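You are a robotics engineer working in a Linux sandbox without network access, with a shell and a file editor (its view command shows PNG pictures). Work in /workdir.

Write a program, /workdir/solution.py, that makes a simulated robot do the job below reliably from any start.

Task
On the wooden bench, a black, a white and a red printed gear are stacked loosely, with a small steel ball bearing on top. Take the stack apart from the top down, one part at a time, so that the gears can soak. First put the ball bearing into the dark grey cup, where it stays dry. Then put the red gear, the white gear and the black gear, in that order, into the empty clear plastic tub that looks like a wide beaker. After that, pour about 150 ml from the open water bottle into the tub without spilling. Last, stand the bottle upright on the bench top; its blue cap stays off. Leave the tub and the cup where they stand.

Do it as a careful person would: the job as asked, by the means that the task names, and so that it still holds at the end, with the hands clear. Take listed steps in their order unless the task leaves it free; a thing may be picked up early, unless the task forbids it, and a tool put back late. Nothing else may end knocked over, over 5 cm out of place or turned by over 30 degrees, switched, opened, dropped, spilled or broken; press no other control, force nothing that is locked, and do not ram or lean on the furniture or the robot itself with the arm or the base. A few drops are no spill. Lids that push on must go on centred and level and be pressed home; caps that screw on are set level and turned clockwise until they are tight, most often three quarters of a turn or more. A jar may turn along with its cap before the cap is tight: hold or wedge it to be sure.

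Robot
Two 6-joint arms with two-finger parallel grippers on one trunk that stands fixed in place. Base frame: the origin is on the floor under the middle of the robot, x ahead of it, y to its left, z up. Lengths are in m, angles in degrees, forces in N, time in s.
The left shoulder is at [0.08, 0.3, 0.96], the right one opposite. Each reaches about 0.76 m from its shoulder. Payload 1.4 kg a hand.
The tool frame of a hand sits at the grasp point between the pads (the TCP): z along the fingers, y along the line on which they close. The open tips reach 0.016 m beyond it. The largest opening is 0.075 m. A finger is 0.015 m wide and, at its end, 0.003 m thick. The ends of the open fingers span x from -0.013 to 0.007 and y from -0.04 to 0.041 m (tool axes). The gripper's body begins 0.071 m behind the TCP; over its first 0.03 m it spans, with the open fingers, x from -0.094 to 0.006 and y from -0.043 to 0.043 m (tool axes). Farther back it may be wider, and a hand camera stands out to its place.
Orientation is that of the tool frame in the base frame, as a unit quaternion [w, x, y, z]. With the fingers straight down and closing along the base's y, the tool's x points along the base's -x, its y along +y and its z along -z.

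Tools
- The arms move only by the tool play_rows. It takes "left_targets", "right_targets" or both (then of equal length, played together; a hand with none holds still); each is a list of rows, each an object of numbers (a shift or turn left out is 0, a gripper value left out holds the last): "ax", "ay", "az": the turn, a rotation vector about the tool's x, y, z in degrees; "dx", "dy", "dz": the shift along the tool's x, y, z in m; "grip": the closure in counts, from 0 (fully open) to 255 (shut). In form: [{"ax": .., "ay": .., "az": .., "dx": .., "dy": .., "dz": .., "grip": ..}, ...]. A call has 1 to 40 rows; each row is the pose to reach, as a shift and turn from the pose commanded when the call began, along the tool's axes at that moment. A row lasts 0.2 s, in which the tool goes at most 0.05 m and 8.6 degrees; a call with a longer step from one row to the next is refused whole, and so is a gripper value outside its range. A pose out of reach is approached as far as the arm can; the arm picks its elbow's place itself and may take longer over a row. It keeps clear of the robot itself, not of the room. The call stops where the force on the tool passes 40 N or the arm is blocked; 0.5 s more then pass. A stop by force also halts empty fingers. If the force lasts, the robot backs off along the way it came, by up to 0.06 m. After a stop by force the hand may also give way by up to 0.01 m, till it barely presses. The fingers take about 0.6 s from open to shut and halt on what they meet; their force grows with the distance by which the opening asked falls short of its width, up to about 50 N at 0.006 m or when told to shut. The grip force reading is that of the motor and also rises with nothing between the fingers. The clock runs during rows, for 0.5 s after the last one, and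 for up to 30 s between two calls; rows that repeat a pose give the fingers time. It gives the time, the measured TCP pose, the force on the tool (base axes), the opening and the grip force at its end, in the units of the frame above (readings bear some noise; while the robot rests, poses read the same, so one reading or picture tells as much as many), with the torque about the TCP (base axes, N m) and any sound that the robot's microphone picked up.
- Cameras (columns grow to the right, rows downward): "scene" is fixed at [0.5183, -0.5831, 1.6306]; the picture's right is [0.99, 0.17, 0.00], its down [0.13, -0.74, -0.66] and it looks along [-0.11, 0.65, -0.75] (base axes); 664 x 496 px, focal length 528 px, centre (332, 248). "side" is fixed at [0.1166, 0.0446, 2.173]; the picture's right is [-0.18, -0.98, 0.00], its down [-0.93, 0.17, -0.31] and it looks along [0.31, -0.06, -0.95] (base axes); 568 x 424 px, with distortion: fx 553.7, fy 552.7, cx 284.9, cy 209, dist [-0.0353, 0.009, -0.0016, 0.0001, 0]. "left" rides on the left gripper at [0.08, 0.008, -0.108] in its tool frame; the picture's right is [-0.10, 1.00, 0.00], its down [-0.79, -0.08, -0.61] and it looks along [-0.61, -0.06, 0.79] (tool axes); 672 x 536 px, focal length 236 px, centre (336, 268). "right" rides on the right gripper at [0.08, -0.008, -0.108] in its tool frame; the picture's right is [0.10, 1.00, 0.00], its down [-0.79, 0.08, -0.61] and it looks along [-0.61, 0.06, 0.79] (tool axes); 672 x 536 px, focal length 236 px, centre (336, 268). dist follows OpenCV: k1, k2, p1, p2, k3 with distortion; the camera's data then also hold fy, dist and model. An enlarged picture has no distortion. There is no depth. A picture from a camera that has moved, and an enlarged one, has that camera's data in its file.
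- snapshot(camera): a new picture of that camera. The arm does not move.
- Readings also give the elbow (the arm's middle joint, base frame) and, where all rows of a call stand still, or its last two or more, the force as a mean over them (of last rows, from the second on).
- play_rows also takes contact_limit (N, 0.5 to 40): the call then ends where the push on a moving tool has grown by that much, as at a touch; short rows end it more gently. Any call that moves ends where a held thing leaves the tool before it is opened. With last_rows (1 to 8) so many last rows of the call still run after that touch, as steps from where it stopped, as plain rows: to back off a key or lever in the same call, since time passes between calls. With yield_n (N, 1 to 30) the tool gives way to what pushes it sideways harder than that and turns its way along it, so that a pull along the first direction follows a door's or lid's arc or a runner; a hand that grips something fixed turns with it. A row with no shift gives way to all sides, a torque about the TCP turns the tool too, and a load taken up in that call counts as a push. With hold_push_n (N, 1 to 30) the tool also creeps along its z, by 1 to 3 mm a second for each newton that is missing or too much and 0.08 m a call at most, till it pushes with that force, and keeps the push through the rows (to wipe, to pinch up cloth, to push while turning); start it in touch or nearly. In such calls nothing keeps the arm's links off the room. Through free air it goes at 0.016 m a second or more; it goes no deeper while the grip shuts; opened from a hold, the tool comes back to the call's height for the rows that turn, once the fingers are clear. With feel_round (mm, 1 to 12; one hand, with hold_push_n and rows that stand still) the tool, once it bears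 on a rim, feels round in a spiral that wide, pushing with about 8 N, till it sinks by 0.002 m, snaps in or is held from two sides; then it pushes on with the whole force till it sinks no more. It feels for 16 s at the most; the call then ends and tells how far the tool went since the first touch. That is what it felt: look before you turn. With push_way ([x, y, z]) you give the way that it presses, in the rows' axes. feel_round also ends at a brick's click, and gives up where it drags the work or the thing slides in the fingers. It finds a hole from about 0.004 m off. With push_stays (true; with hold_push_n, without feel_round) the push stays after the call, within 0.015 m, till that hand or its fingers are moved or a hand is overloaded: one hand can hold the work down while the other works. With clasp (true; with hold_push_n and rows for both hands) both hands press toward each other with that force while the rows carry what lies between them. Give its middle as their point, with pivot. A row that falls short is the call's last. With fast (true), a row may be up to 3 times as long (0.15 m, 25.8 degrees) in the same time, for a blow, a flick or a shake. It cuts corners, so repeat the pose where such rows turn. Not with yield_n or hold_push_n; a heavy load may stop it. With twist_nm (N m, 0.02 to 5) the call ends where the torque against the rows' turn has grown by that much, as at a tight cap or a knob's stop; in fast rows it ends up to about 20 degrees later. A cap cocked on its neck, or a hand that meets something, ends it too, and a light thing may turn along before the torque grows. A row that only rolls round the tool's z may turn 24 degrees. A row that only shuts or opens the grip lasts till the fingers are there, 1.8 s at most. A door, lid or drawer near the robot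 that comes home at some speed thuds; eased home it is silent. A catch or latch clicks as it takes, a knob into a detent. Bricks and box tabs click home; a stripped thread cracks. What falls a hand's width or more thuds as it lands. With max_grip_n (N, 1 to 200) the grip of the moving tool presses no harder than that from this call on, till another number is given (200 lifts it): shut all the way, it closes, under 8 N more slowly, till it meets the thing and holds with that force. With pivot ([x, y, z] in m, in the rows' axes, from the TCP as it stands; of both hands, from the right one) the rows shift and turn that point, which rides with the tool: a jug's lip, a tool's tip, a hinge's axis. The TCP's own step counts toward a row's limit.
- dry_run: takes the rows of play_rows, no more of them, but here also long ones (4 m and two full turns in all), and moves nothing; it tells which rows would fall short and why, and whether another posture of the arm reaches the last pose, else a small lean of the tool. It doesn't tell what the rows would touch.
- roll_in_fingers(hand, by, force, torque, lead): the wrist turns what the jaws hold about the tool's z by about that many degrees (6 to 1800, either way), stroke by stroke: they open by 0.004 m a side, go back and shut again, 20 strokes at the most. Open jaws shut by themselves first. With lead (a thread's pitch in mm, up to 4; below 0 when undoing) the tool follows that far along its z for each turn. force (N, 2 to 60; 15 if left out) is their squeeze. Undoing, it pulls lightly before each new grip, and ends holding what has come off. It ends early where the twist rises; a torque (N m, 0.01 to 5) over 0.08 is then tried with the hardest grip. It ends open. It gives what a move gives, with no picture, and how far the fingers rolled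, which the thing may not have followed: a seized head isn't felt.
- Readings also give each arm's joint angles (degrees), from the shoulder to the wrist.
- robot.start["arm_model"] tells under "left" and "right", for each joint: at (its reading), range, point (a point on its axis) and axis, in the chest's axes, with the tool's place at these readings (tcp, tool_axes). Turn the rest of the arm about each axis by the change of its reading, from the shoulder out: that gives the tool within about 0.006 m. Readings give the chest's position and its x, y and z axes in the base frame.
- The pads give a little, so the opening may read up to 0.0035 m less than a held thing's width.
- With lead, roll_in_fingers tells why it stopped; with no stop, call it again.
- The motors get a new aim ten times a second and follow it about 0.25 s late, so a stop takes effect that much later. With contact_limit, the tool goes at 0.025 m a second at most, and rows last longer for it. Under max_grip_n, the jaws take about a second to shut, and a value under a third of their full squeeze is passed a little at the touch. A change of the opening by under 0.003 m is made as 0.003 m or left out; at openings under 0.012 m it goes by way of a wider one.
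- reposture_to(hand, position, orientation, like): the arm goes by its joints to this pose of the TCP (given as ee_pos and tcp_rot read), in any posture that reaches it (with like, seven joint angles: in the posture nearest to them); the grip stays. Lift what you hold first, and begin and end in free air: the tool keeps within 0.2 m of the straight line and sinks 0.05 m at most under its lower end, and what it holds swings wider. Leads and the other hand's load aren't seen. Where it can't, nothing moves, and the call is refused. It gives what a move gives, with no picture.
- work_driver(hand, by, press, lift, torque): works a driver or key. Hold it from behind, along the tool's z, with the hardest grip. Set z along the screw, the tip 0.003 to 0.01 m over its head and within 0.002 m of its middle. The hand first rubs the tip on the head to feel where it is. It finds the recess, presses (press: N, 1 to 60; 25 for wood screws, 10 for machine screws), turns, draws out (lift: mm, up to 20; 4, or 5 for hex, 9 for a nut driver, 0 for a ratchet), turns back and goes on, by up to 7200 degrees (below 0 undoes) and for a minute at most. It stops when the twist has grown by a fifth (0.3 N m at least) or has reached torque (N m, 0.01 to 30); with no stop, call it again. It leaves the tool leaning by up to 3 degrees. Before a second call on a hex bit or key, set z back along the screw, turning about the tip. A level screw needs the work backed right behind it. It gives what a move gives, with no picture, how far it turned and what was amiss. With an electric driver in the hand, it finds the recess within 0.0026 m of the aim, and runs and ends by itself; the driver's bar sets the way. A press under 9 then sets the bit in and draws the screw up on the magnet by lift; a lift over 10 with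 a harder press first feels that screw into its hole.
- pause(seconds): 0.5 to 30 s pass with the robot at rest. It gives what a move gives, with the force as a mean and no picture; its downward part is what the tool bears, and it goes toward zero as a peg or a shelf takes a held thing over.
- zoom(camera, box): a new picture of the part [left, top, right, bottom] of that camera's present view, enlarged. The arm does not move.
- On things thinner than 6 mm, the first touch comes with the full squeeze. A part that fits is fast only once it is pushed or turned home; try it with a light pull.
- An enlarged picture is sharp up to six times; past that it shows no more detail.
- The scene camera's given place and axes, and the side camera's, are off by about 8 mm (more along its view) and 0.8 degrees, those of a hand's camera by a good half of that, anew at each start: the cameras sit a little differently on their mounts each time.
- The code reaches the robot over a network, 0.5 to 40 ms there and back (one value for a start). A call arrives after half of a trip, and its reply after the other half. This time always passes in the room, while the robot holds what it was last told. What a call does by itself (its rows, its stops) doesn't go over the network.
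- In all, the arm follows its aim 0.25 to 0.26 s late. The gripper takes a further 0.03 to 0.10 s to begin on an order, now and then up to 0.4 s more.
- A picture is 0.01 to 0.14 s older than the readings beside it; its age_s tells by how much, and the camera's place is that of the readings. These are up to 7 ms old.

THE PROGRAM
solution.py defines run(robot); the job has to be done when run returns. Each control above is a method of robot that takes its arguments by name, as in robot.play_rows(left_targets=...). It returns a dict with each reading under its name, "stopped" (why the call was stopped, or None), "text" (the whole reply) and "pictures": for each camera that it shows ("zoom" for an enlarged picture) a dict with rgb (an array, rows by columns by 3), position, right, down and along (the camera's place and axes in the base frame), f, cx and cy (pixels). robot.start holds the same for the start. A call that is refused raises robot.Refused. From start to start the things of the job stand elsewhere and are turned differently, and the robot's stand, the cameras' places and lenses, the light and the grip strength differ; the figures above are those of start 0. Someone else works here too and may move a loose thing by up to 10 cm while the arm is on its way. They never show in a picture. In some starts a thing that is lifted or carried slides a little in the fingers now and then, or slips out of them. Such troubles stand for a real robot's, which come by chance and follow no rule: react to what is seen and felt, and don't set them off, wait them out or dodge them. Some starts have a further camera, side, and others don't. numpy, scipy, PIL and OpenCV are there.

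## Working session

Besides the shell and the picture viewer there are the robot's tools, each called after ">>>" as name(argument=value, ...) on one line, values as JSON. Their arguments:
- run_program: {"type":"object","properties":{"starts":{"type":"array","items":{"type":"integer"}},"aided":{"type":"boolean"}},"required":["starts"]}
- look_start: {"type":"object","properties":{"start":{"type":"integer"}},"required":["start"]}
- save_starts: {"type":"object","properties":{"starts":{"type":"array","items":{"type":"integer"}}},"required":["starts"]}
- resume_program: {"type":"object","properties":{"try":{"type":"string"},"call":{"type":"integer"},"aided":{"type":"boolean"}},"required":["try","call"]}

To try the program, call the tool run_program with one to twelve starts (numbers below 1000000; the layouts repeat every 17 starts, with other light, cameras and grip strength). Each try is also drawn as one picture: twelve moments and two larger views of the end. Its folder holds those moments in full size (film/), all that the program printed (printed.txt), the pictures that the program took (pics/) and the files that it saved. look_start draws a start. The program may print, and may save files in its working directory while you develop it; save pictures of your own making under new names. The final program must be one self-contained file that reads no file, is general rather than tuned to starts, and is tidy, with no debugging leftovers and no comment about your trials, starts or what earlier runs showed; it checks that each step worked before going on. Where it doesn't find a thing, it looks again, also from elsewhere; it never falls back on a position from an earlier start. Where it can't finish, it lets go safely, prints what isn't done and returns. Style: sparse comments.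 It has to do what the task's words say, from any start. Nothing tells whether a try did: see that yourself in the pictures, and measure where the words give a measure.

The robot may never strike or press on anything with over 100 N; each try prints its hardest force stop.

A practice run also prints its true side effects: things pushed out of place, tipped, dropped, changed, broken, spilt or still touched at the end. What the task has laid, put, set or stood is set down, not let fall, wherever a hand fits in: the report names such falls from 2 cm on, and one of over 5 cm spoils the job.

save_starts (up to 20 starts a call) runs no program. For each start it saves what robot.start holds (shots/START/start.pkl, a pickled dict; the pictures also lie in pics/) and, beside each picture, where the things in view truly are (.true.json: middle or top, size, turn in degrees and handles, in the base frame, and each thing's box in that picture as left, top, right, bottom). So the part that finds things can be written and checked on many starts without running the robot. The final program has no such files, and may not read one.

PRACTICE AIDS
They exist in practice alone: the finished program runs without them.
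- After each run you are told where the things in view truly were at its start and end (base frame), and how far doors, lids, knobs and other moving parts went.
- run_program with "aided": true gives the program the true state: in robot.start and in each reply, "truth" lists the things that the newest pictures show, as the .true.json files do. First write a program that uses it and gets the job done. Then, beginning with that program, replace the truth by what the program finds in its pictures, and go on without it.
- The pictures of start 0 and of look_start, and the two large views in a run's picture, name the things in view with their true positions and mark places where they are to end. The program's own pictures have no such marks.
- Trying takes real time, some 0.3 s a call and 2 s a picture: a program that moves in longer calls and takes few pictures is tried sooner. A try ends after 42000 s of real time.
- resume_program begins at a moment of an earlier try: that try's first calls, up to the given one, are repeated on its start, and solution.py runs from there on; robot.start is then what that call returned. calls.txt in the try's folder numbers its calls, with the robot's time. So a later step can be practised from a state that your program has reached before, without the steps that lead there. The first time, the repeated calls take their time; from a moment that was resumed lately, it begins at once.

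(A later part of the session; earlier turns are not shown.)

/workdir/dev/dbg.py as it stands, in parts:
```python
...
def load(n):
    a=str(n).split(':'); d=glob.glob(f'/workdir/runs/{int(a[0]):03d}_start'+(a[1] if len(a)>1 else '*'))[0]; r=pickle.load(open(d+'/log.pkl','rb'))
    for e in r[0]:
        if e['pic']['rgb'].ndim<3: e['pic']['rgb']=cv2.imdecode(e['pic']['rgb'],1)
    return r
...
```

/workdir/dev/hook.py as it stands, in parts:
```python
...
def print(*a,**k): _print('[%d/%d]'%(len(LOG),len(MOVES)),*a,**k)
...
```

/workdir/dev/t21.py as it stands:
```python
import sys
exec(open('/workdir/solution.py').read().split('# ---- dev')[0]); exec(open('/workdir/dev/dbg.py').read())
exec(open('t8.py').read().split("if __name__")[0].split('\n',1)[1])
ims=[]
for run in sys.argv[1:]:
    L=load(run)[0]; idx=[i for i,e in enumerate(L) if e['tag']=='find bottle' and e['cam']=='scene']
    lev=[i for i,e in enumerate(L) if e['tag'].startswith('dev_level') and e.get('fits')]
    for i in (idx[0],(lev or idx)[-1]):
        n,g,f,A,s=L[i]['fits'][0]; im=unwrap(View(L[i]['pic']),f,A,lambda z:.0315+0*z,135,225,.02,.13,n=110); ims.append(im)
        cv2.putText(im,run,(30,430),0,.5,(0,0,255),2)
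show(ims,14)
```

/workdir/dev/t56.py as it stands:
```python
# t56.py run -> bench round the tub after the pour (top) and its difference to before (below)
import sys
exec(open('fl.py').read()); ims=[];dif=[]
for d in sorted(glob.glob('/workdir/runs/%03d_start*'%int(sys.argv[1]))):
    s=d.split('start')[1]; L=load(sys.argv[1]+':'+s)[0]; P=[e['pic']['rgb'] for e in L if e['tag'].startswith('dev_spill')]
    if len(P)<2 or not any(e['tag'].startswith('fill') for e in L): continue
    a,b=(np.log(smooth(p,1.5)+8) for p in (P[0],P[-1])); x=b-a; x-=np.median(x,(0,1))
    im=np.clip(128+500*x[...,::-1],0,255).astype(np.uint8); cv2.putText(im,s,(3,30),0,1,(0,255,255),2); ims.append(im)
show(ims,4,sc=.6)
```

>>> run_program(starts=[248,249,250,251,252,253,254,255,256,257])

```text
start 248: the program ran to its end; ended at 395 s after 293 calls; force stops 0; side effects: none; picture: runs/036_start248/film.png
truly, at the start (base frame, m): ball bearing middle [0.54, 0.02, 0.907], turned -90.0 degrees; grey bead cup middle [0.461, 0.251, 0.888], turned 148.0 degrees; red printed gear middle [0.54, 0.02, 0.894], turned -90.0 degrees; clear soak tub middle [0.557, -0.101, 0.888], turned 45.0 degrees; white printed gear middle [0.54, 0.02, 0.874], turned -90.0 degrees; black printed gear middle [0.54, 0.02, 0.857], turned -90.0 degrees; distilled water bottle middle [0.49, -0.294, 0.944], turned -76.0 degrees; finishing bench top top [0.68, 0.16, 0.85], turned -90.0 degrees; lid middle [0.6, -0.33, 0.858], turned -90.0 degrees; white filament offcut middle [0.685, -0.41, 0.851], turned -110.0 degrees; tools drawer middle [0.623, 0.41, 0.652], slid to 0.0 (shut 0.0, open 0.38); support scrap middle [0.695, 0.173, 0.86], turned -97.0 degrees; sponge middle [0.73, 0.29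, 0.866]; grey printed cover plate middle [0.73, -0.345, 0.86], turned 0.0 degrees; sanding block middle [0.74, -0.24, 0.865], turned -5.0 degrees; yellow scrap tray middle [0.725, 0.165, 0.87], turned 0.0 degrees
truly, at the end (base frame, m): ball bearing middle [0.461, 0.251, 0.857], turned -65.0 degrees; grey bead cup middle [0.463, 0.251, 0.888], turned 147.0 degrees; red printed gear middle [0.57, -0.089, 0.864], turned -76.0 degrees; clear soak tub middle [0.558, -0.102, 0.888], turned 46.0 degrees; white printed gear middle [0.551, -0.115, 0.876], turned -69.0 degrees; black printed gear middle [0.546, -0.107, 0.896], turned -42.0 degrees; distilled water bottle middle [0.493, -0.292, 0.944], turned -76.0 degrees; finishing bench top top [0.68, 0.16, 0.85], turned -90.0 degrees; lid middle [0.6, -0.33, 0.858], turned -90.0 degrees; white filament offcut middle [0.685, -0.41, 0.851], turned -110.0 degrees
truly, parts that move: tools drawer slides from 0 (shut) to 380 (open) mm: 0 at the start, 0 to 0 on the way, 0 at the end; brass insert of the green block slides from 0 (shut) to 6 (open) mm: 0 at the start, 0 to 0 on the way, 0 at the end; brass insert of the white block slides from 0 (shut) to 6 (open) mm: 0 at the start, 0 to 0 on the way, 0 at the end; insert press switch turns from -35 (shut) to 35 (open) degrees: -35 at the start, -35 to -35 on the way, -35 at the end; kitchen scale tare button slides from 0 (shut) to 2 (open) mm: -0 at the start, -0 to -0 on the way, -0 at the end; brass insert of the grey block slides from 0 (shut) to 6 (open) mm: 0 at the start, 0 to 0 on the way, 0 at the end
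[116/155] gauge: dry fit 0.44 top 90.4 est 155 read 136
[124/169] Done, with about 136 ml poured.
[124/169] cpu 22 clock 395

start 249: the program ran to its end; ended at 363 s after 269 calls; force stops 0; side effects: none; picture: runs/036_start249/film.png
truly, at the start (base frame, m): ball bearing middle [0.49, 0.02, 0.907], turned -90.0 degrees; grey bead cup middle [0.443, 0.147, 0.888], turned 87.0 degrees; red printed gear middle [0.49, 0.02, 0.894], turned -90.0 degrees; clear soak tub middle [0.437, -0.21, 0.888], turned 78.0 degrees; white printed gear middle [0.49, 0.02, 0.874], turned -90.0 degrees; black printed gear middle [0.49, 0.02, 0.857], turned -90.0 degrees; distilled water bottle middle [0.521, -0.091, 0.944], turned -5.0 degrees; finishing bench top top [0.63, 0.16, 0.85], turned -90.0 degrees; lid middle [0.55, -0.33, 0.858], turned -90.0 degrees; support scrap middle [0.645, 0.173, 0.86], turned -97.0 degrees; sponge middle [0.68, 0.29, 0.866]; yellow scrap tray middle [0.675, 0.165, 0.87], turned 0.0 degrees; support scrap middle [0.675, 0.165, 0.86], turned -88.0 degrees; tools drawer middle [0.573, 0.41, 0.652], slid to 0.0 (shut 0.0, open 0.38); support scrap middle [0.705, 0.157, 0.86], turned -79.0 degrees; kitchen scale tare button middle [0.664, 0.525, 0.869], slid to -0.0 (shut 0.0, open 0.002)
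truly, at the end (base frame, m): ball bearing middle [0.445, 0.146, 0.857], turned -78.0 degrees; grey bead cup middle [0.443, 0.147, 0.888], turned 87.0 degrees; red printed gear middle [0.452, -0.21, 0.864], turned -115.0 degrees; clear soak tub middle [0.438, -0.211, 0.888], turned 78.0 degrees; white printed gear middle [0.451, -0.208, 0.884], turned -114.0 degrees; black printed gear middle [0.451, -0.209, 0.901], turned -120.0 degrees; distilled water bottle middle [0.524, -0.089, 0.944], turned -4.0 degrees; finishing bench top top [0.63, 0.16, 0.85], turned -90.0 degrees; lid middle [0.55, -0.33, 0.858], turned -90.0 degrees; pliers middle [0.668, -0.502, 0.858], turned -82.0 degrees; kitchen scale tare button middle [0.664, 0.525, 0.869], slid to -0.0 (shut 0.0, open 0.002); grey printed cover plate middle [0.68, -0.345, 0.86], turned 0.0 degrees; sponge middle [0.68, 0.29, 0.866]
truly, parts that move: tools drawer slides from 0 (shut) to 380 (open) mm: 0 at the start, 0 to 0 on the way, 0 at the end; kitchen scale tare button slides from 0 (shut) to 2 (open) mm: -0 at the start, -0 to -0 on the way, -0 at the end; brass insert of the grey block slides from 0 (shut) to 6 (open) mm: 0 at the start, 0 to 0 on the way, 0 at the end; brass insert of the green block slides from 0 (shut) to 6 (open) mm: 0 at the start, 0 to 0 on the way, 0 at the end; brass insert of the white block slides from 0 (shut) to 6 (open) mm: 0 at the start, 0 to 0 on the way, 0 at the end
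[99/131] gauge: dry fit 0.40 top 88.8 est 158 read 86
[111/144] gauge: dry fit 0.40 top 92.2 est 156 read 144
[114/155] Done, with about 144 ml poured.
[114/155] cpu 19 clock 363

start 250: the program ran to its end; ended at 402 s after 266 calls; force stops 0; side effects: none; picture: runs/036_start250/film.png
truly, at the start (base frame, m): ball bearing middle [0.59, 0.07, 0.907], turned -90.0 degrees; grey bead cup middle [0.507, 0.167, 0.888], turned 96.0 degrees; red printed gear middle [0.59, 0.07, 0.894], turned -90.0 degrees; clear soak tub middle [0.499, -0.088, 0.888], turned 96.0 degrees; white printed gear middle [0.59, 0.07, 0.874], turned -90.0 degrees; black printed gear middle [0.59, 0.07, 0.857], turned -90.0 degrees; distilled water bottle middle [0.553, -0.288, 0.944], turned 23.0 degrees; finishing bench top top [0.73, 0.21, 0.85], turned -90.0 degrees; lid middle [0.65, -0.28, 0.858], turned -90.0 degrees; support scrap middle [0.745, 0.223, 0.86], turned -97.0 degrees; sponge middle [0.78, 0.34, 0.866]; yellow scrap tray middle [0.775, 0.215, 0.87], turned 0.0 degrees; support scrap middle [0.775, 0.215, 0.86], turned -88.0 degrees; tools drawer middle [0.673, 0.46, 0.652], slid to 0.0 (shut 0.0, open 0.38); support scrap middle [0.805, 0.207, 0.86], turned -79.0 degrees; white printed block middle [0.77, 0.08, 0.857], turned -90.0 degrees
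truly, at the end (base frame, m): ball bearing middle [0.525, 0.163, 0.857], turned -119.0 degrees; grey bead cup middle [0.507, 0.168, 0.888], turned 96.0 degrees; red printed gear middle [0.506, -0.091, 0.864], turned -113.0 degrees; clear soak tub middle [0.492, -0.081, 0.888], turned 99.0 degrees; white printed gear middle [0.482, -0.071, 0.877], turned -114.0 degrees; black printed gear middle [0.482, -0.074, 0.896], turned -119.0 degrees; distilled water bottle middle [0.569, -0.291, 0.944], turned 23.0 degrees; finishing bench top top [0.73, 0.21, 0.85], turned -90.0 degrees; lid middle [0.65, -0.28, 0.858], turned -90.0 degrees
truly, parts that move: tools drawer slides from 0 (shut) to 380 (open) mm: 0 at the start, 0 to 0 on the way, 0 at the end; brass insert of the white block slides from 0 (shut) to 6 (open) mm: 0 at the start, 0 to 0 on the way, 0 at the end; brass insert of the green block slides from 0 (shut) to 6 (open) mm: 0 at the start, 0 to 0 on the way, 0 at the end; brass insert of the grey block slides from 0 (shut) to 6 (open) mm: 0 at the start, 0 to 0 on the way, 0 at the end; insert press switch turns from -35 (shut) to 35 (open) degrees: -35 at the start, -35 to -35 on the way, -35 at the end; dryer dial turns from -35 (shut) to 35 (open) degrees: -35 at the start, -35 to -35 on the way, -35 at the end
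[93/159] gauge: dry fit 0.44 top 93.6 est 159 read 154
[96/170] Done, with about 154 ml poured.
[96/170] cpu 16 clock 402

start 251: the program ran to its end; ended at 362 s after 250 calls; force stops 0; side effects: none; picture: runs/036_start251/film.png
truly, at the start (base frame, m): ball bearing middle [0.59, 0.02, 0.907], turned -90.0 degrees; grey bead cup middle [0.631, 0.141, 0.888], turned -103.0 degrees; red printed gear middle [0.59, 0.02, 0.894], turned -90.0 degrees; clear soak tub middle [0.499, -0.09, 0.888], turned 7.0 degrees; white printed gear middle [0.59, 0.02, 0.874], turned -90.0 degrees; black printed gear middle [0.59, 0.02, 0.857], turned -90.0 degrees; distilled water bottle middle [0.664, -0.187, 0.944], turned 133.0 degrees; finishing bench top top [0.73, 0.16, 0.85], turned -90.0 degrees; lid middle [0.65, -0.33, 0.858], turned -90.0 degrees; support scrap middle [0.745, 0.173, 0.86], turned -97.0 degrees; tools drawer middle [0.673, 0.41, 0.652], slid to 0.0 (shut 0.0, open 0.38); sponge middle [0.78, 0.29, 0.866]; grey printed cover plate middle [0.78, -0.345, 0.86], turned 0.0 degrees; sanding block middle [0.79, -0.24, 0.865], turned -5.0 degrees; yellow scrap tray middle [0.775, 0.165, 0.87], turned 0.0 degrees; support scrap middle [0.775, 0.165, 0.86], turned -88.0 degrees
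truly, at the end (base frame, m): ball bearing middle [0.624, 0.14, 0.857], turned -110.0 degrees; grey bead cup middle [0.628, 0.14, 0.888], turned -102.0 degrees; red printed gear middle [0.511, -0.092, 0.864], turned -99.0 degrees; clear soak tub middle [0.5, -0.084, 0.888], turned 6.0 degrees; white printed gear middle [0.511, -0.092, 0.884], turned -95.0 degrees; black printed gear middle [0.51, -0.09, 0.901], turned -100.0 degrees; distilled water bottle middle [0.666, -0.189, 0.944], turned 133.0 degrees; finishing bench top top [0.73, 0.16, 0.85], turned -90.0 degrees; lid middle [0.65, -0.33, 0.858], turned -90.0 degrees
truly, parts that move: tools drawer slides from 0 (shut) to 380 (open) mm: 0 at the start, 0 to 0 on the way, 0 at the end; brass insert of the grey block slides from 0 (shut) to 6 (open) mm: 0 at the start, 0 to 0 on the way, 0 at the end; brass insert of the green block slides from 0 (shut) to 6 (open) mm: 0 at the start, 0 to 0 on the way, 0 at the end; brass insert of the white block slides from 0 (shut) to 6 (open) mm: 0 at the start, 0 to 0 on the way, 0 at the end; insert press switch turns from -35 (shut) to 35 (open) degrees: -35 at the start, -35 to -35 on the way, -35 at the end
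[93/143] gauge: dry fit 0.43 top 94.0 est 162 read 160
[96/154] Done, with about 160 ml poured.
[96/154] cpu 16 clock 362

start 252: the program ran to its end; ended at 407 s after 268 calls; force stops 0; side effects: none; picture: runs/036_start252/film.png
truly, at the start (base frame, m): ball bearing middle [0.59, 0.02, 0.907], turned -90.0 degrees; grey bead cup middle [0.506, 0.149, 0.888], turned -52.0 degrees; red printed gear middle [0.59, 0.02, 0.894], turned -90.0 degrees; clear soak tub middle [0.629, -0.094, 0.888], turned -122.0 degrees; white printed gear middle [0.59, 0.02, 0.874], turned -90.0 degrees; black printed gear middle [0.59, 0.02, 0.857], turned -90.0 degrees; distilled water bottle middle [0.591, -0.259, 0.944], turned -107.0 degrees; finishing bench top top [0.73, 0.16, 0.85], turned -90.0 degrees; lid middle [0.65, -0.33, 0.858], turned -90.0 degrees; white filament offcut middle [0.735, -0.41, 0.851], turned -110.0 degrees; support scrap middle [0.745, 0.173, 0.86], turned -97.0 degrees; tools drawer middle [0.673, 0.41, 0.652], slid to 0.0 (shut 0.0, open 0.38); sponge middle [0.78, 0.29, 0.866]; grey printed cover plate middle [0.78, -0.345, 0.86], turned 0.0 degrees; sanding block middle [0.79, -0.24, 0.865], turned -5.0 degrees; yellow scrap tray middle [0.775, 0.165, 0.87], turned 0.0 degrees
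truly, at the end (base frame, m): ball bearing middle [0.499, 0.155, 0.857], turned -86.0 degrees; grey bead cup middle [0.507, 0.151, 0.888], turned -52.0 degrees; red printed gear middle [0.637, -0.099, 0.864], turned -95.0 degrees; clear soak tub middle [0.624, -0.1, 0.888], turned -122.0 degrees; white printed gear middle [0.635, -0.095, 0.884], turned -97.0 degrees; black printed gear middle [0.63, -0.097, 0.901], turned -79.0 degrees; distilled water bottle middle [0.595, -0.259, 0.944], turned -106.0 degrees; finishing bench top top [0.73, 0.16, 0.85], turned -90.0 degrees; lid middle [0.65, -0.33, 0.858], turned -90.0 degrees
truly, parts that move: tools drawer slides from 0 (shut) to 380 (open) mm: 0 at the start, 0 to 0 on the way, 0 at the end; brass insert of the white block slides from 0 (shut) to 6 (open) mm: 0 at the start, 0 to 0 on the way, 0 at the end; brass insert of the green block slides from 0 (shut) to 6 (open) mm: 0 at the start, 0 to 0 on the way, 0 at the end; insert press switch turns from -35 (shut) to 35 (open) degrees: -35 at the start, -35 to -35 on the way, -35 at the end; brass insert of the grey block slides from 0 (shut) to 6 (open) mm: 0 at the start, 0 to 0 on the way, 0 at the end
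[94/160] gauge: dry fit 0.34 top 92.4 est 159 read 149
[97/171] Done, with about 149 ml poured.
[97/171] cpu 17 clock 407

start 253: the program ran to its end; ended at 388 s after 248 calls; force stops 0; side effects: none; picture: runs/036_start253/film.png
truly, at the start (base frame, m): ball bearing middle [0.54, 0.02, 0.907], turned -90.0 degrees; grey bead cup middle [0.582, 0.138, 0.888], turned 76.0 degrees; red printed gear middle [0.54, 0.02, 0.894], turned -90.0 degrees; clear soak tub middle [0.575, -0.181, 0.888], turned 169.0 degrees; white printed gear middle [0.54, 0.02, 0.874], turned -90.0 degrees; black printed gear middle [0.54, 0.02, 0.857], turned -90.0 degrees; distilled water bottle middle [0.508, -0.308, 0.944], turned 20.0 degrees; finishing bench top top [0.68, 0.16, 0.85], turned -90.0 degrees; lid middle [0.6, -0.33, 0.858], turned -90.0 degrees; support scrap middle [0.695, 0.173, 0.86], turned -97.0 degrees; sponge middle [0.73, 0.29, 0.866]; tools drawer middle [0.623, 0.41, 0.652], slid to 0.0 (shut 0.0, open 0.38); yellow scrap tray middle [0.725, 0.165, 0.87], turned 0.0 degrees; support scrap middle [0.725, 0.165, 0.86], turned -88.0 degrees; support scrap middle [0.755, 0.157, 0.86], turned -79.0 degrees; kitchen scale tare button middle [0.714, 0.525, 0.869], slid to -0.0 (shut 0.0, open 0.002)
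truly, at the end (base frame, m): ball bearing middle [0.586, 0.137, 0.857], turned -76.0 degrees; grey bead cup middle [0.579, 0.139, 0.888], turned 74.0 degrees; red printed gear middle [0.587, -0.183, 0.869], turned -102.0 degrees; clear soak tub middle [0.571, -0.187, 0.888], turned 169.0 degrees; white printed gear middle [0.556, -0.188, 0.876], turned -129.0 degrees; black printed gear middle [0.557, -0.187, 0.896], turned -131.0 degrees; distilled water bottle middle [0.515, -0.308, 0.944], turned 18.0 degrees; finishing bench top top [0.68, 0.16, 0.85], turned -90.0 degrees; lid middle [0.6, -0.33, 0.858], turned -90.0 degrees
truly, parts that move: tools drawer slides from 0 (shut) to 380 (open) mm: 0 at the start, 0 to 0 on the way, 0 at the end; kitchen scale tare button slides from 0 (shut) to 2 (open) mm: -0 at the start, -0 to -0 on the way, -0 at the end; brass insert of the green block slides from 0 (shut) to 6 (open) mm: 0 at the start, 0 to 0 on the way, 0 at the end; brass insert of the grey block slides from 0 (shut) to 6 (open) mm: 0 at the start, 0 to 0 on the way, 0 at the end; brass insert of the white block slides from 0 (shut) to 6 (open) mm: 0 at the start, 0 to 0 on the way, 0 at the end
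[87/147] gauge: dry fit 0.30 top 86.4 est 149 read 133
[90/158] Done, with about 133 ml poured.
[90/158] cpu 16 clock 388

start 254: the program ran to its end; ended at 358 s after 254 calls; force stops 0; side effects: none; picture: runs/036_start254/film.png
truly, at the start (base frame, m): ball bearing middle [0.59, 0.02, 0.907], turned -90.0 degrees; grey bead cup middle [0.572, 0.107, 0.888], turned -173.0 degrees; red printed gear middle [0.59, 0.02, 0.894], turned -90.0 degrees; clear soak tub middle [0.518, -0.144, 0.888], turned 104.0 degrees; white printed gear middle [0.59, 0.02, 0.874], turned -90.0 degrees; black printed gear middle [0.59, 0.02, 0.857], turned -90.0 degrees; distilled water bottle middle [0.66, -0.24, 0.944], turned 102.0 degrees; finishing bench top top [0.73, 0.16, 0.85], turned -90.0 degrees; lid middle [0.65, -0.33, 0.858], turned -90.0 degrees; support scrap middle [0.745, 0.173, 0.86], turned -97.0 degrees; tools drawer middle [0.673, 0.41, 0.652], slid to 0.0 (shut 0.0, open 0.38); sponge middle [0.78, 0.29, 0.866]; grey printed cover plate middle [0.78, -0.345, 0.86], turned 0.0 degrees; sanding block middle [0.79, -0.24, 0.865], turned -5.0 degrees; yellow scrap tray middle [0.775, 0.165, 0.87], turned 0.0 degrees; support scrap middle [0.775, 0.165, 0.86], turned -88.0 degrees
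truly, at the end (base frame, m): ball bearing middle [0.571, 0.106, 0.857], turned -94.0 degrees; grey bead cup middle [0.571, 0.106, 0.888], turned -173.0 degrees; red printed gear middle [0.527, -0.134, 0.864], turned -100.0 degrees; clear soak tub middle [0.517, -0.148, 0.888], turned 103.0 degrees; white printed gear middle [0.515, -0.163, 0.877], turned -129.0 degrees; black printed gear middle [0.505, -0.152, 0.895], turned -106.0 degrees; distilled water bottle middle [0.67, -0.238, 0.944], turned 103.0 degrees; finishing bench top top [0.73, 0.16, 0.85], turned -90.0 degrees; lid middle [0.65, -0.33, 0.858], turned -90.0 degrees
truly, parts that move: tools drawer slides from 0 (shut) to 380 (open) mm: 0 at the start, 0 to 0 on the way, 0 at the end; brass insert of the grey block slides from 0 (shut) to 6 (open) mm: 0 at the start, 0 to 0 on the way, 0 at the end; brass insert of the green block slides from 0 (shut) to 6 (open) mm: 0 at the start, 0 to 0 on the way, 0 at the end; brass insert of the white block slides from 0 (shut) to 6 (open) mm: 0 at the start, 0 to 0 on the way, 0 at the end; insert press switch turns from -35 (shut) to 35 (open) degrees: -35 at the start, -35 to -35 on the way, -35 at the end
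[96/144] gauge: dry fit 0.46 top 97.6 est 157 read 152
[99/155] Done, with about 152 ml poured.
[99/155] cpu 17 clock 358

start 255: the program ran to its end; ended at 389 s after 252 calls; force stops 0; side effects: none; picture: runs/036_start255/film.png
truly, at the start (base frame, m): ball bearing middle [0.54, -0.03, 0.907], turned -90.0 degrees; grey bead cup middle [0.502, 0.136, 0.888], turned -101.0 degrees; red printed gear middle [0.54, -0.03, 0.894], turned -90.0 degrees; clear soak tub middle [0.488, -0.242, 0.888], turned 26.0 degrees; white printed gear middle [0.54, -0.03, 0.874], turned -90.0 degrees; black printed gear middle [0.54, -0.03, 0.857], turned -90.0 degrees; distilled water bottle middle [0.635, -0.195, 0.944], turned -22.0 degrees; finishing bench top top [0.68, 0.11, 0.85], turned -90.0 degrees; lid middle [0.6, -0.38, 0.858], turned -90.0 degrees; tools drawer middle [0.623, 0.36, 0.652], slid to 0.0 (shut 0.0, open 0.38); sponge middle [0.73, 0.24, 0.866]; support scrap middle [0.695, 0.123, 0.86], turned -97.0 degrees; kitchen scale tare button middle [0.714, 0.475, 0.869], slid to -0.0 (shut 0.0, open 0.002); yellow scrap tray middle [0.725, 0.115, 0.87], turned 0.0 degrees; support scrap middle [0.725, 0.115, 0.86], turned -88.0 degrees; support scrap middle [0.755, 0.107, 0.86], turned -79.0 degrees
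truly, at the end (base frame, m): ball bearing middle [0.503, 0.138, 0.857], turned -76.0 degrees; grey bead cup middle [0.502, 0.136, 0.888], turned -102.0 degrees; red printed gear middle [0.502, -0.245, 0.864], turned -119.0 degrees; clear soak tub middle [0.485, -0.243, 0.888], turned 24.0 degrees; white printed gear middle [0.47, -0.239, 0.875], turned -118.0 degrees; black printed gear middle [0.473, -0.239, 0.896], turned -140.0 degrees; distilled water bottle middle [0.636, -0.194, 0.944], turned -22.0 degrees; finishing bench top top [0.68, 0.11, 0.85], turned -90.0 degrees; lid middle [0.6, -0.38, 0.858], turned -90.0 degrees
truly, parts that move: tools drawer slides from 0 (shut) to 380 (open) mm: 0 at the start, 0 to 0 on the way, 0 at the end; kitchen scale tare button slides from 0 (shut) to 2 (open) mm: -0 at the start, -0 to -0 on the way, -0 at the end; brass insert of the grey block slides from 0 (shut) to 6 (open) mm: 0 at the start, 0 to 0 on the way, 0 at the end; brass insert of the green block slides from 0 (shut) to 6 (open) mm: 0 at the start, 0 to 0 on the way, 0 at the end; brass insert of the white block slides from 0 (shut) to 6 (open) mm: 0 at the start, 0 to 0 on the way, 0 at the end; insert press switch turns from -35 (shut) to 35 (open) degrees: -35 at the start, -35 to -35 on the way, -35 at the end
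[89/149] gauge: dry fit 0.34 top 88.0 est 159 read 138
[92/160] Done, with about 138 ml poured.
[92/160] cpu 16 clock 389

start 256: the program ran to its end; ended at 383 s after 259 calls; force stops 0; side effects: gear black does not stay where it was left; picture: runs/036_start256/film.png
truly, at the start (base frame, m): ball bearing middle [0.54, 0.07, 0.907], turned -90.0 degrees; grey bead cup middle [0.506, 0.191, 0.888], turned 105.0 degrees; red printed gear middle [0.54, 0.07, 0.894], turned -90.0 degrees; clear soak tub middle [0.442, -0.042, 0.888], turned -91.0 degrees; white printed gear middle [0.54, 0.07, 0.874], turned -90.0 degrees; black printed gear middle [0.54, 0.07, 0.857], turned -90.0 degrees; distilled water bottle middle [0.504, -0.189, 0.944], turned 80.0 degrees; finishing bench top top [0.68, 0.21, 0.85], turned -90.0 degrees; lid middle [0.6, -0.28, 0.858], turned -90.0 degrees; support scrap middle [0.695, 0.223, 0.86], turned -97.0 degrees; sponge middle [0.73, 0.34, 0.866]; grey printed cover plate middle [0.73, -0.295, 0.86], turned 0.0 degrees; yellow scrap tray middle [0.725, 0.215, 0.87], turned 0.0 degrees; support scrap middle [0.725, 0.215, 0.86], turned -88.0 degrees; pliers middle [0.718, -0.452, 0.858], turned -82.0 degrees; tools drawer middle [0.623, 0.46, 0.652], slid to 0.0 (shut 0.0, open 0.38)
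truly, at the end (base frame, m): ball bearing middle [0.521, 0.183, 0.857], turned -148.0 degrees; grey bead cup middle [0.506, 0.191, 0.888], turned 105.0 degrees; red printed gear middle [0.46, -0.056, 0.864], turned 84.0 degrees; clear soak tub middle [0.448, -0.044, 0.888], turned -85.0 degrees; white printed gear middle [0.452, -0.018, 0.879], turned -6.0 degrees; black printed gear middle [0.448, -0.057, 0.893], turned -83.0 degrees; distilled water bottle middle [0.507, -0.185, 0.944], turned 86.0 degrees; finishing bench top top [0.68, 0.21, 0.85], turned -90.0 degrees; lid middle [0.6, -0.28, 0.858], turned -90.0 degrees
truly, parts that move: tools drawer slides from 0 (shut) to 380 (open) mm: 0 at the start, 0 to 0 on the way, 0 at the end; brass insert of the grey block slides from 0 (shut) to 6 (open) mm: 0 at the start, 0 to 0 on the way, 0 at the end; brass insert of the green block slides from 0 (shut) to 6 (open) mm: 0 at the start, 0 to 0 on the way, 0 at the end; brass insert of the white block slides from 0 (shut) to 6 (open) mm: 0 at the start, 0 to 0 on the way, 0 at the end
[93/152] gauge: dry fit 0.41 top 91.2 est 159 read 157
[96/163] Done, with about 157 ml poured.
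[96/163] cpu 17 clock 383

start 257: the program ran to its end; ended at 339 s after 242 calls; force stops 0; side effects: none; picture: runs/036_start257/film.png
truly, at the start (base frame, m): ball bearing middle [0.54, 0.02, 0.907], turned -90.0 degrees; grey bead cup middle [0.513, 0.23, 0.888], turned -148.0 degrees; red printed gear middle [0.54, 0.02, 0.894], turned -90.0 degrees; clear soak tub middle [0.478, -0.169, 0.888], turned -103.0 degrees; white printed gear middle [0.54, 0.02, 0.874], turned -90.0 degrees; black printed gear middle [0.54, 0.02, 0.857], turned -90.0 degrees; distilled water bottle middle [0.588, -0.179, 0.944], turned 171.0 degrees; finishing bench top top [0.68, 0.16, 0.85], turned -90.0 degrees; lid middle [0.6, -0.33, 0.858], turned -90.0 degrees; support scrap middle [0.695, 0.173, 0.86], turned -97.0 degrees; sponge middle [0.73, 0.29, 0.866]; grey printed cover plate middle [0.73, -0.345, 0.86], turned 0.0 degrees; tools drawer middle [0.623, 0.41, 0.652], slid to 0.0 (shut 0.0, open 0.38); sanding block middle [0.74, -0.24, 0.865], turned -5.0 degrees; yellow scrap tray middle [0.725, 0.165, 0.87], turned 0.0 degrees; support scrap middle [0.725, 0.165, 0.86], turned -88.0 degrees
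truly, at the end (base frame, m): ball bearing middle [0.531, 0.237, 0.857], turned -68.0 degrees; grey bead cup middle [0.514, 0.232, 0.888], turned -148.0 degrees; red printed gear middle [0.497, -0.172, 0.864], turned -111.0 degrees; clear soak tub middle [0.48, -0.171, 0.888], turned -103.0 degrees; white printed gear middle [0.468, -0.164, 0.877], turned -107.0 degrees; black printed gear middle [0.467, -0.173, 0.896], turned -120.0 degrees; distilled water bottle middle [0.585, -0.184, 0.944], turned 158.0 degrees; finishing bench top top [0.68, 0.16, 0.85], turned -90.0 degrees; lid middle [0.6, -0.33, 0.858], turned -90.0 degrees
truly, parts that move: tools drawer slides from 0 (shut) to 380 (open) mm: 0 at the start, 0 to 0 on the way, 0 at the end; dryer dial turns from -35 (shut) to 35 (open) degrees: -35 at the start, -35 to -35 on the way, -35 at the end; brass insert of the white block slides from 0 (shut) to 6 (open) mm: 0 at the start, 0 to 0 on the way, 0 at the end; brass insert of the green block slides from 0 (shut) to 6 (open) mm: 0 at the start, 0 to 0 on the way, 0 at the end; brass insert of the grey block slides from 0 (shut) to 6 (open) mm: 0 at the start, 0 to 0 on the way, 0 at the end; insert press switch turns from -35 (shut) to 35 (open) degrees: -35 at the start, -35 to -35 on the way, -35 at the end
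[93/134] gauge: dry fit 0.47 top 91.6 est 149 read 138
[96/146] Done, with about 138 ml poured.
[96/146] cpu 17 clock 339
```

```bash
cd /workdir/dev; python3 t50.py 36 248 249 250 251 252 253; cp a.png b.png; python3 t50.py 36 254 255 256 257; cp a.png m2.png; python3 t21.py 36:248 36:249 36:250 36:251 36:252 36:253 36:254 36:255 36:256 36:257; cp a.png m0.png; python3 t56.py 36; cp a.png m1.png
```

```text
248 74.0:0 74.0:0 75.2:0 76.4:0 77.6:0 78.8:0 80.0:0 81.2:0 82.4:0 83.2:8 84.0:22 84.8:36 85.6:49 86.4:66 87.2:83 88.0:97 88.8:109 89.6:123 90.4:133 80.4:155 80.4:155 80.4:155
249 74.0:0 74.0:0 75.2:0 76.4:0 77.6:0 78.8:0 80.0:0 80.8:8 81.6:22 82.4:36 83.2:49 84.0:63 84.8:76 85.6:90 86.4:104 87.2:117 88.0:131 88.8:144 78.8:158 78.8:158 78.8:158 85.8:86 86.6:86 87.4:86 88.2:86 89.0:101 89.8:114 90.6:125 91.4:134 92.2:146 82.2:156 82.2:156 82.2:156
250 74.0:0 74.0:0 75.2:0 76.4:0 77.6:0 78.8:0 80.0:0 81.2:0 82.4:0 83.6:0 84.8:0 85.6:8 86.4:22 87.2:36 88.0:49 88.8:63 89.6:77 90.4:91 91.2:103 92.0:116 92.8:129 93.6:143 83.6:159 83.6:159 83.6:159
251 74.0:0 74.0:0 75.2:0 76.4:0 77.6:0 78.8:0 80.0:0 81.2:0 82.4:0 83.6:0 84.8:0 86.0:0 86.8:8 87.6:22 88.4:36 89.2:54 90.0:68 90.8:85 91.6:101 92.4:115 93.2:129 94.0:145 84.0:162 84.0:162 84.0:162
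252 74.0:0 74.0:0 75.2:0 76.4:0 77.6:0 78.8:0 80.0:0 81.2:0 82.4:0 83.6:0 84.4:8 85.2:22 86.0:36 86.8:49 87.6:63 88.4:78 89.2:91 90.0:102 90.8:114 91.6:129 92.4:145 82.4:159 82.4:159 82.4:159
253 74.0:0 74.0:0 75.2:0 76.4:0 77.6:0 78.4:8 79.2:22 80.0:36 80.8:49 81.6:65 82.4:79 83.2:92 84.0:106 84.8:117 85.6:126 86.4:135 76.4:149 76.4:149 76.4:149
254 74.0:0 74.0:0 75.2:0 76.4:0 77.6:0 78.8:0 80.0:0 81.2:0 82.4:0 83.6:0 84.8:0 86.0:0 87.2:0 88.4:0 89.6:0 90.4:8 91.2:22 92.0:36 92.8:49 93.6:63 94.4:83 95.2:96 96.0:109 96.8:123 97.6:139 87.6:157 87.6:157 87.6:157
255 74.0:0 74.0:0 75.2:0 76.4:0 77.6:0 78.4:8 79.2:22 80.0:36 80.8:52 81.6:70 82.4:84 83.2:97 84.0:111 84.8:115 85.6:125 86.4:125 87.2:135 88.0:143 78.0:159 78.0:159 78.0:159
256 74.0:0 74.0:0 75.2:0 76.4:0 77.6:0 78.8:0 80.0:0 81.2:0 82.4:0 83.2:8 84.0:22 84.8:36 85.6:49 86.4:63 87.2:78 88.0:92 88.8:105 89.6:117 90.4:129 91.2:143 81.2:159 81.2:159 81.2:159
257 74.0:0 74.0:0 75.2:0 76.4:0 77.6:0 78.8:0 80.0:0 81.2:0 82.4:0 83.6:0 84.4:8 85.2:22 86.0:38 86.8:60 87.6:74 88.4:84 89.2:95 90.0:103 90.8:117 91.6:131 81.6:149 81.6:149 81.6:149
```

View /workdir/dev/b.png

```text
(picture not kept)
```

View /workdir/dev/m2.png

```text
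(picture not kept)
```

View /workdir/dev/m0.png

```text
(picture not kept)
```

```bash
cd /workdir; tail -4 runs/036_start256/calls.txt; cat > solution.py <<'EOF'
import numpy as np
def run(robot):
    for k in range(40):
        r = robot.pause(seconds=1.0 if k < 14 else 4.0)
        r = robot.snapshot(camera="scene")
        t = {x['name']: x for x in r['truth']}
        g = t.get('black printed gear'); w = t.get('white printed gear'); u = t.get('clear soak tub')
        print('%.0f' % r['clock'], *[(np.round(np.array(x['centre']) * 1000, 1).tolist(), x.get('yaw', x.get('turn')), x.get('tilt')) for x in (g, w, u) if x])
EOF
python3 - <<'EOF'
import json,glob
t=json.load(open(glob.glob('/workdir/shots/0/pics/*scene.true.json')[0])); print(str(t)[:700])
EOF
```

```text
256 378.9 s play_rows
257 382.6 s play_rows
258 382.6 s zoom
259 382.8 s zoom
{'time_s': 0.0, 'things': [{'name': 'ball bearing', 'centre': [0.54, -0.03, 0.907], 'size': [0.022, 0.022, 0.007], 'yaw': -90.0, 'tilt': 0, 'foot_top_z': [0.904, 0.911], 'box': [387, 287, 400, 299]}, {'name': 'grey bead cup', 'centre': [0.502, 0.136, 0.888], 'size': [0.072, 0.07, 0.075], 'yaw': -101.0, 'tilt': 0, 'foot_top_z': [0.85, 0.925], 'box': [363, 203, 401, 255]}, {'name': 'red printed gear', 'centre': [0.54, -0.03, 0.894], 'size': [0.044, 0.044, 0.02], 'yaw': -90.0, 'tilt': 0, 'foot_top_z': [0.884, 0.904], 'box': [380, 286, 406, 311]}, {'name': 'clear soak tub', 'centre': [0.488, -0.242, 0.888], 'size': [0.1, 0.098, 0.075], 'yaw': 26.0, 'tilt': 0, 'foot_top_z': [0.85, 0.925], 'box': 
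```

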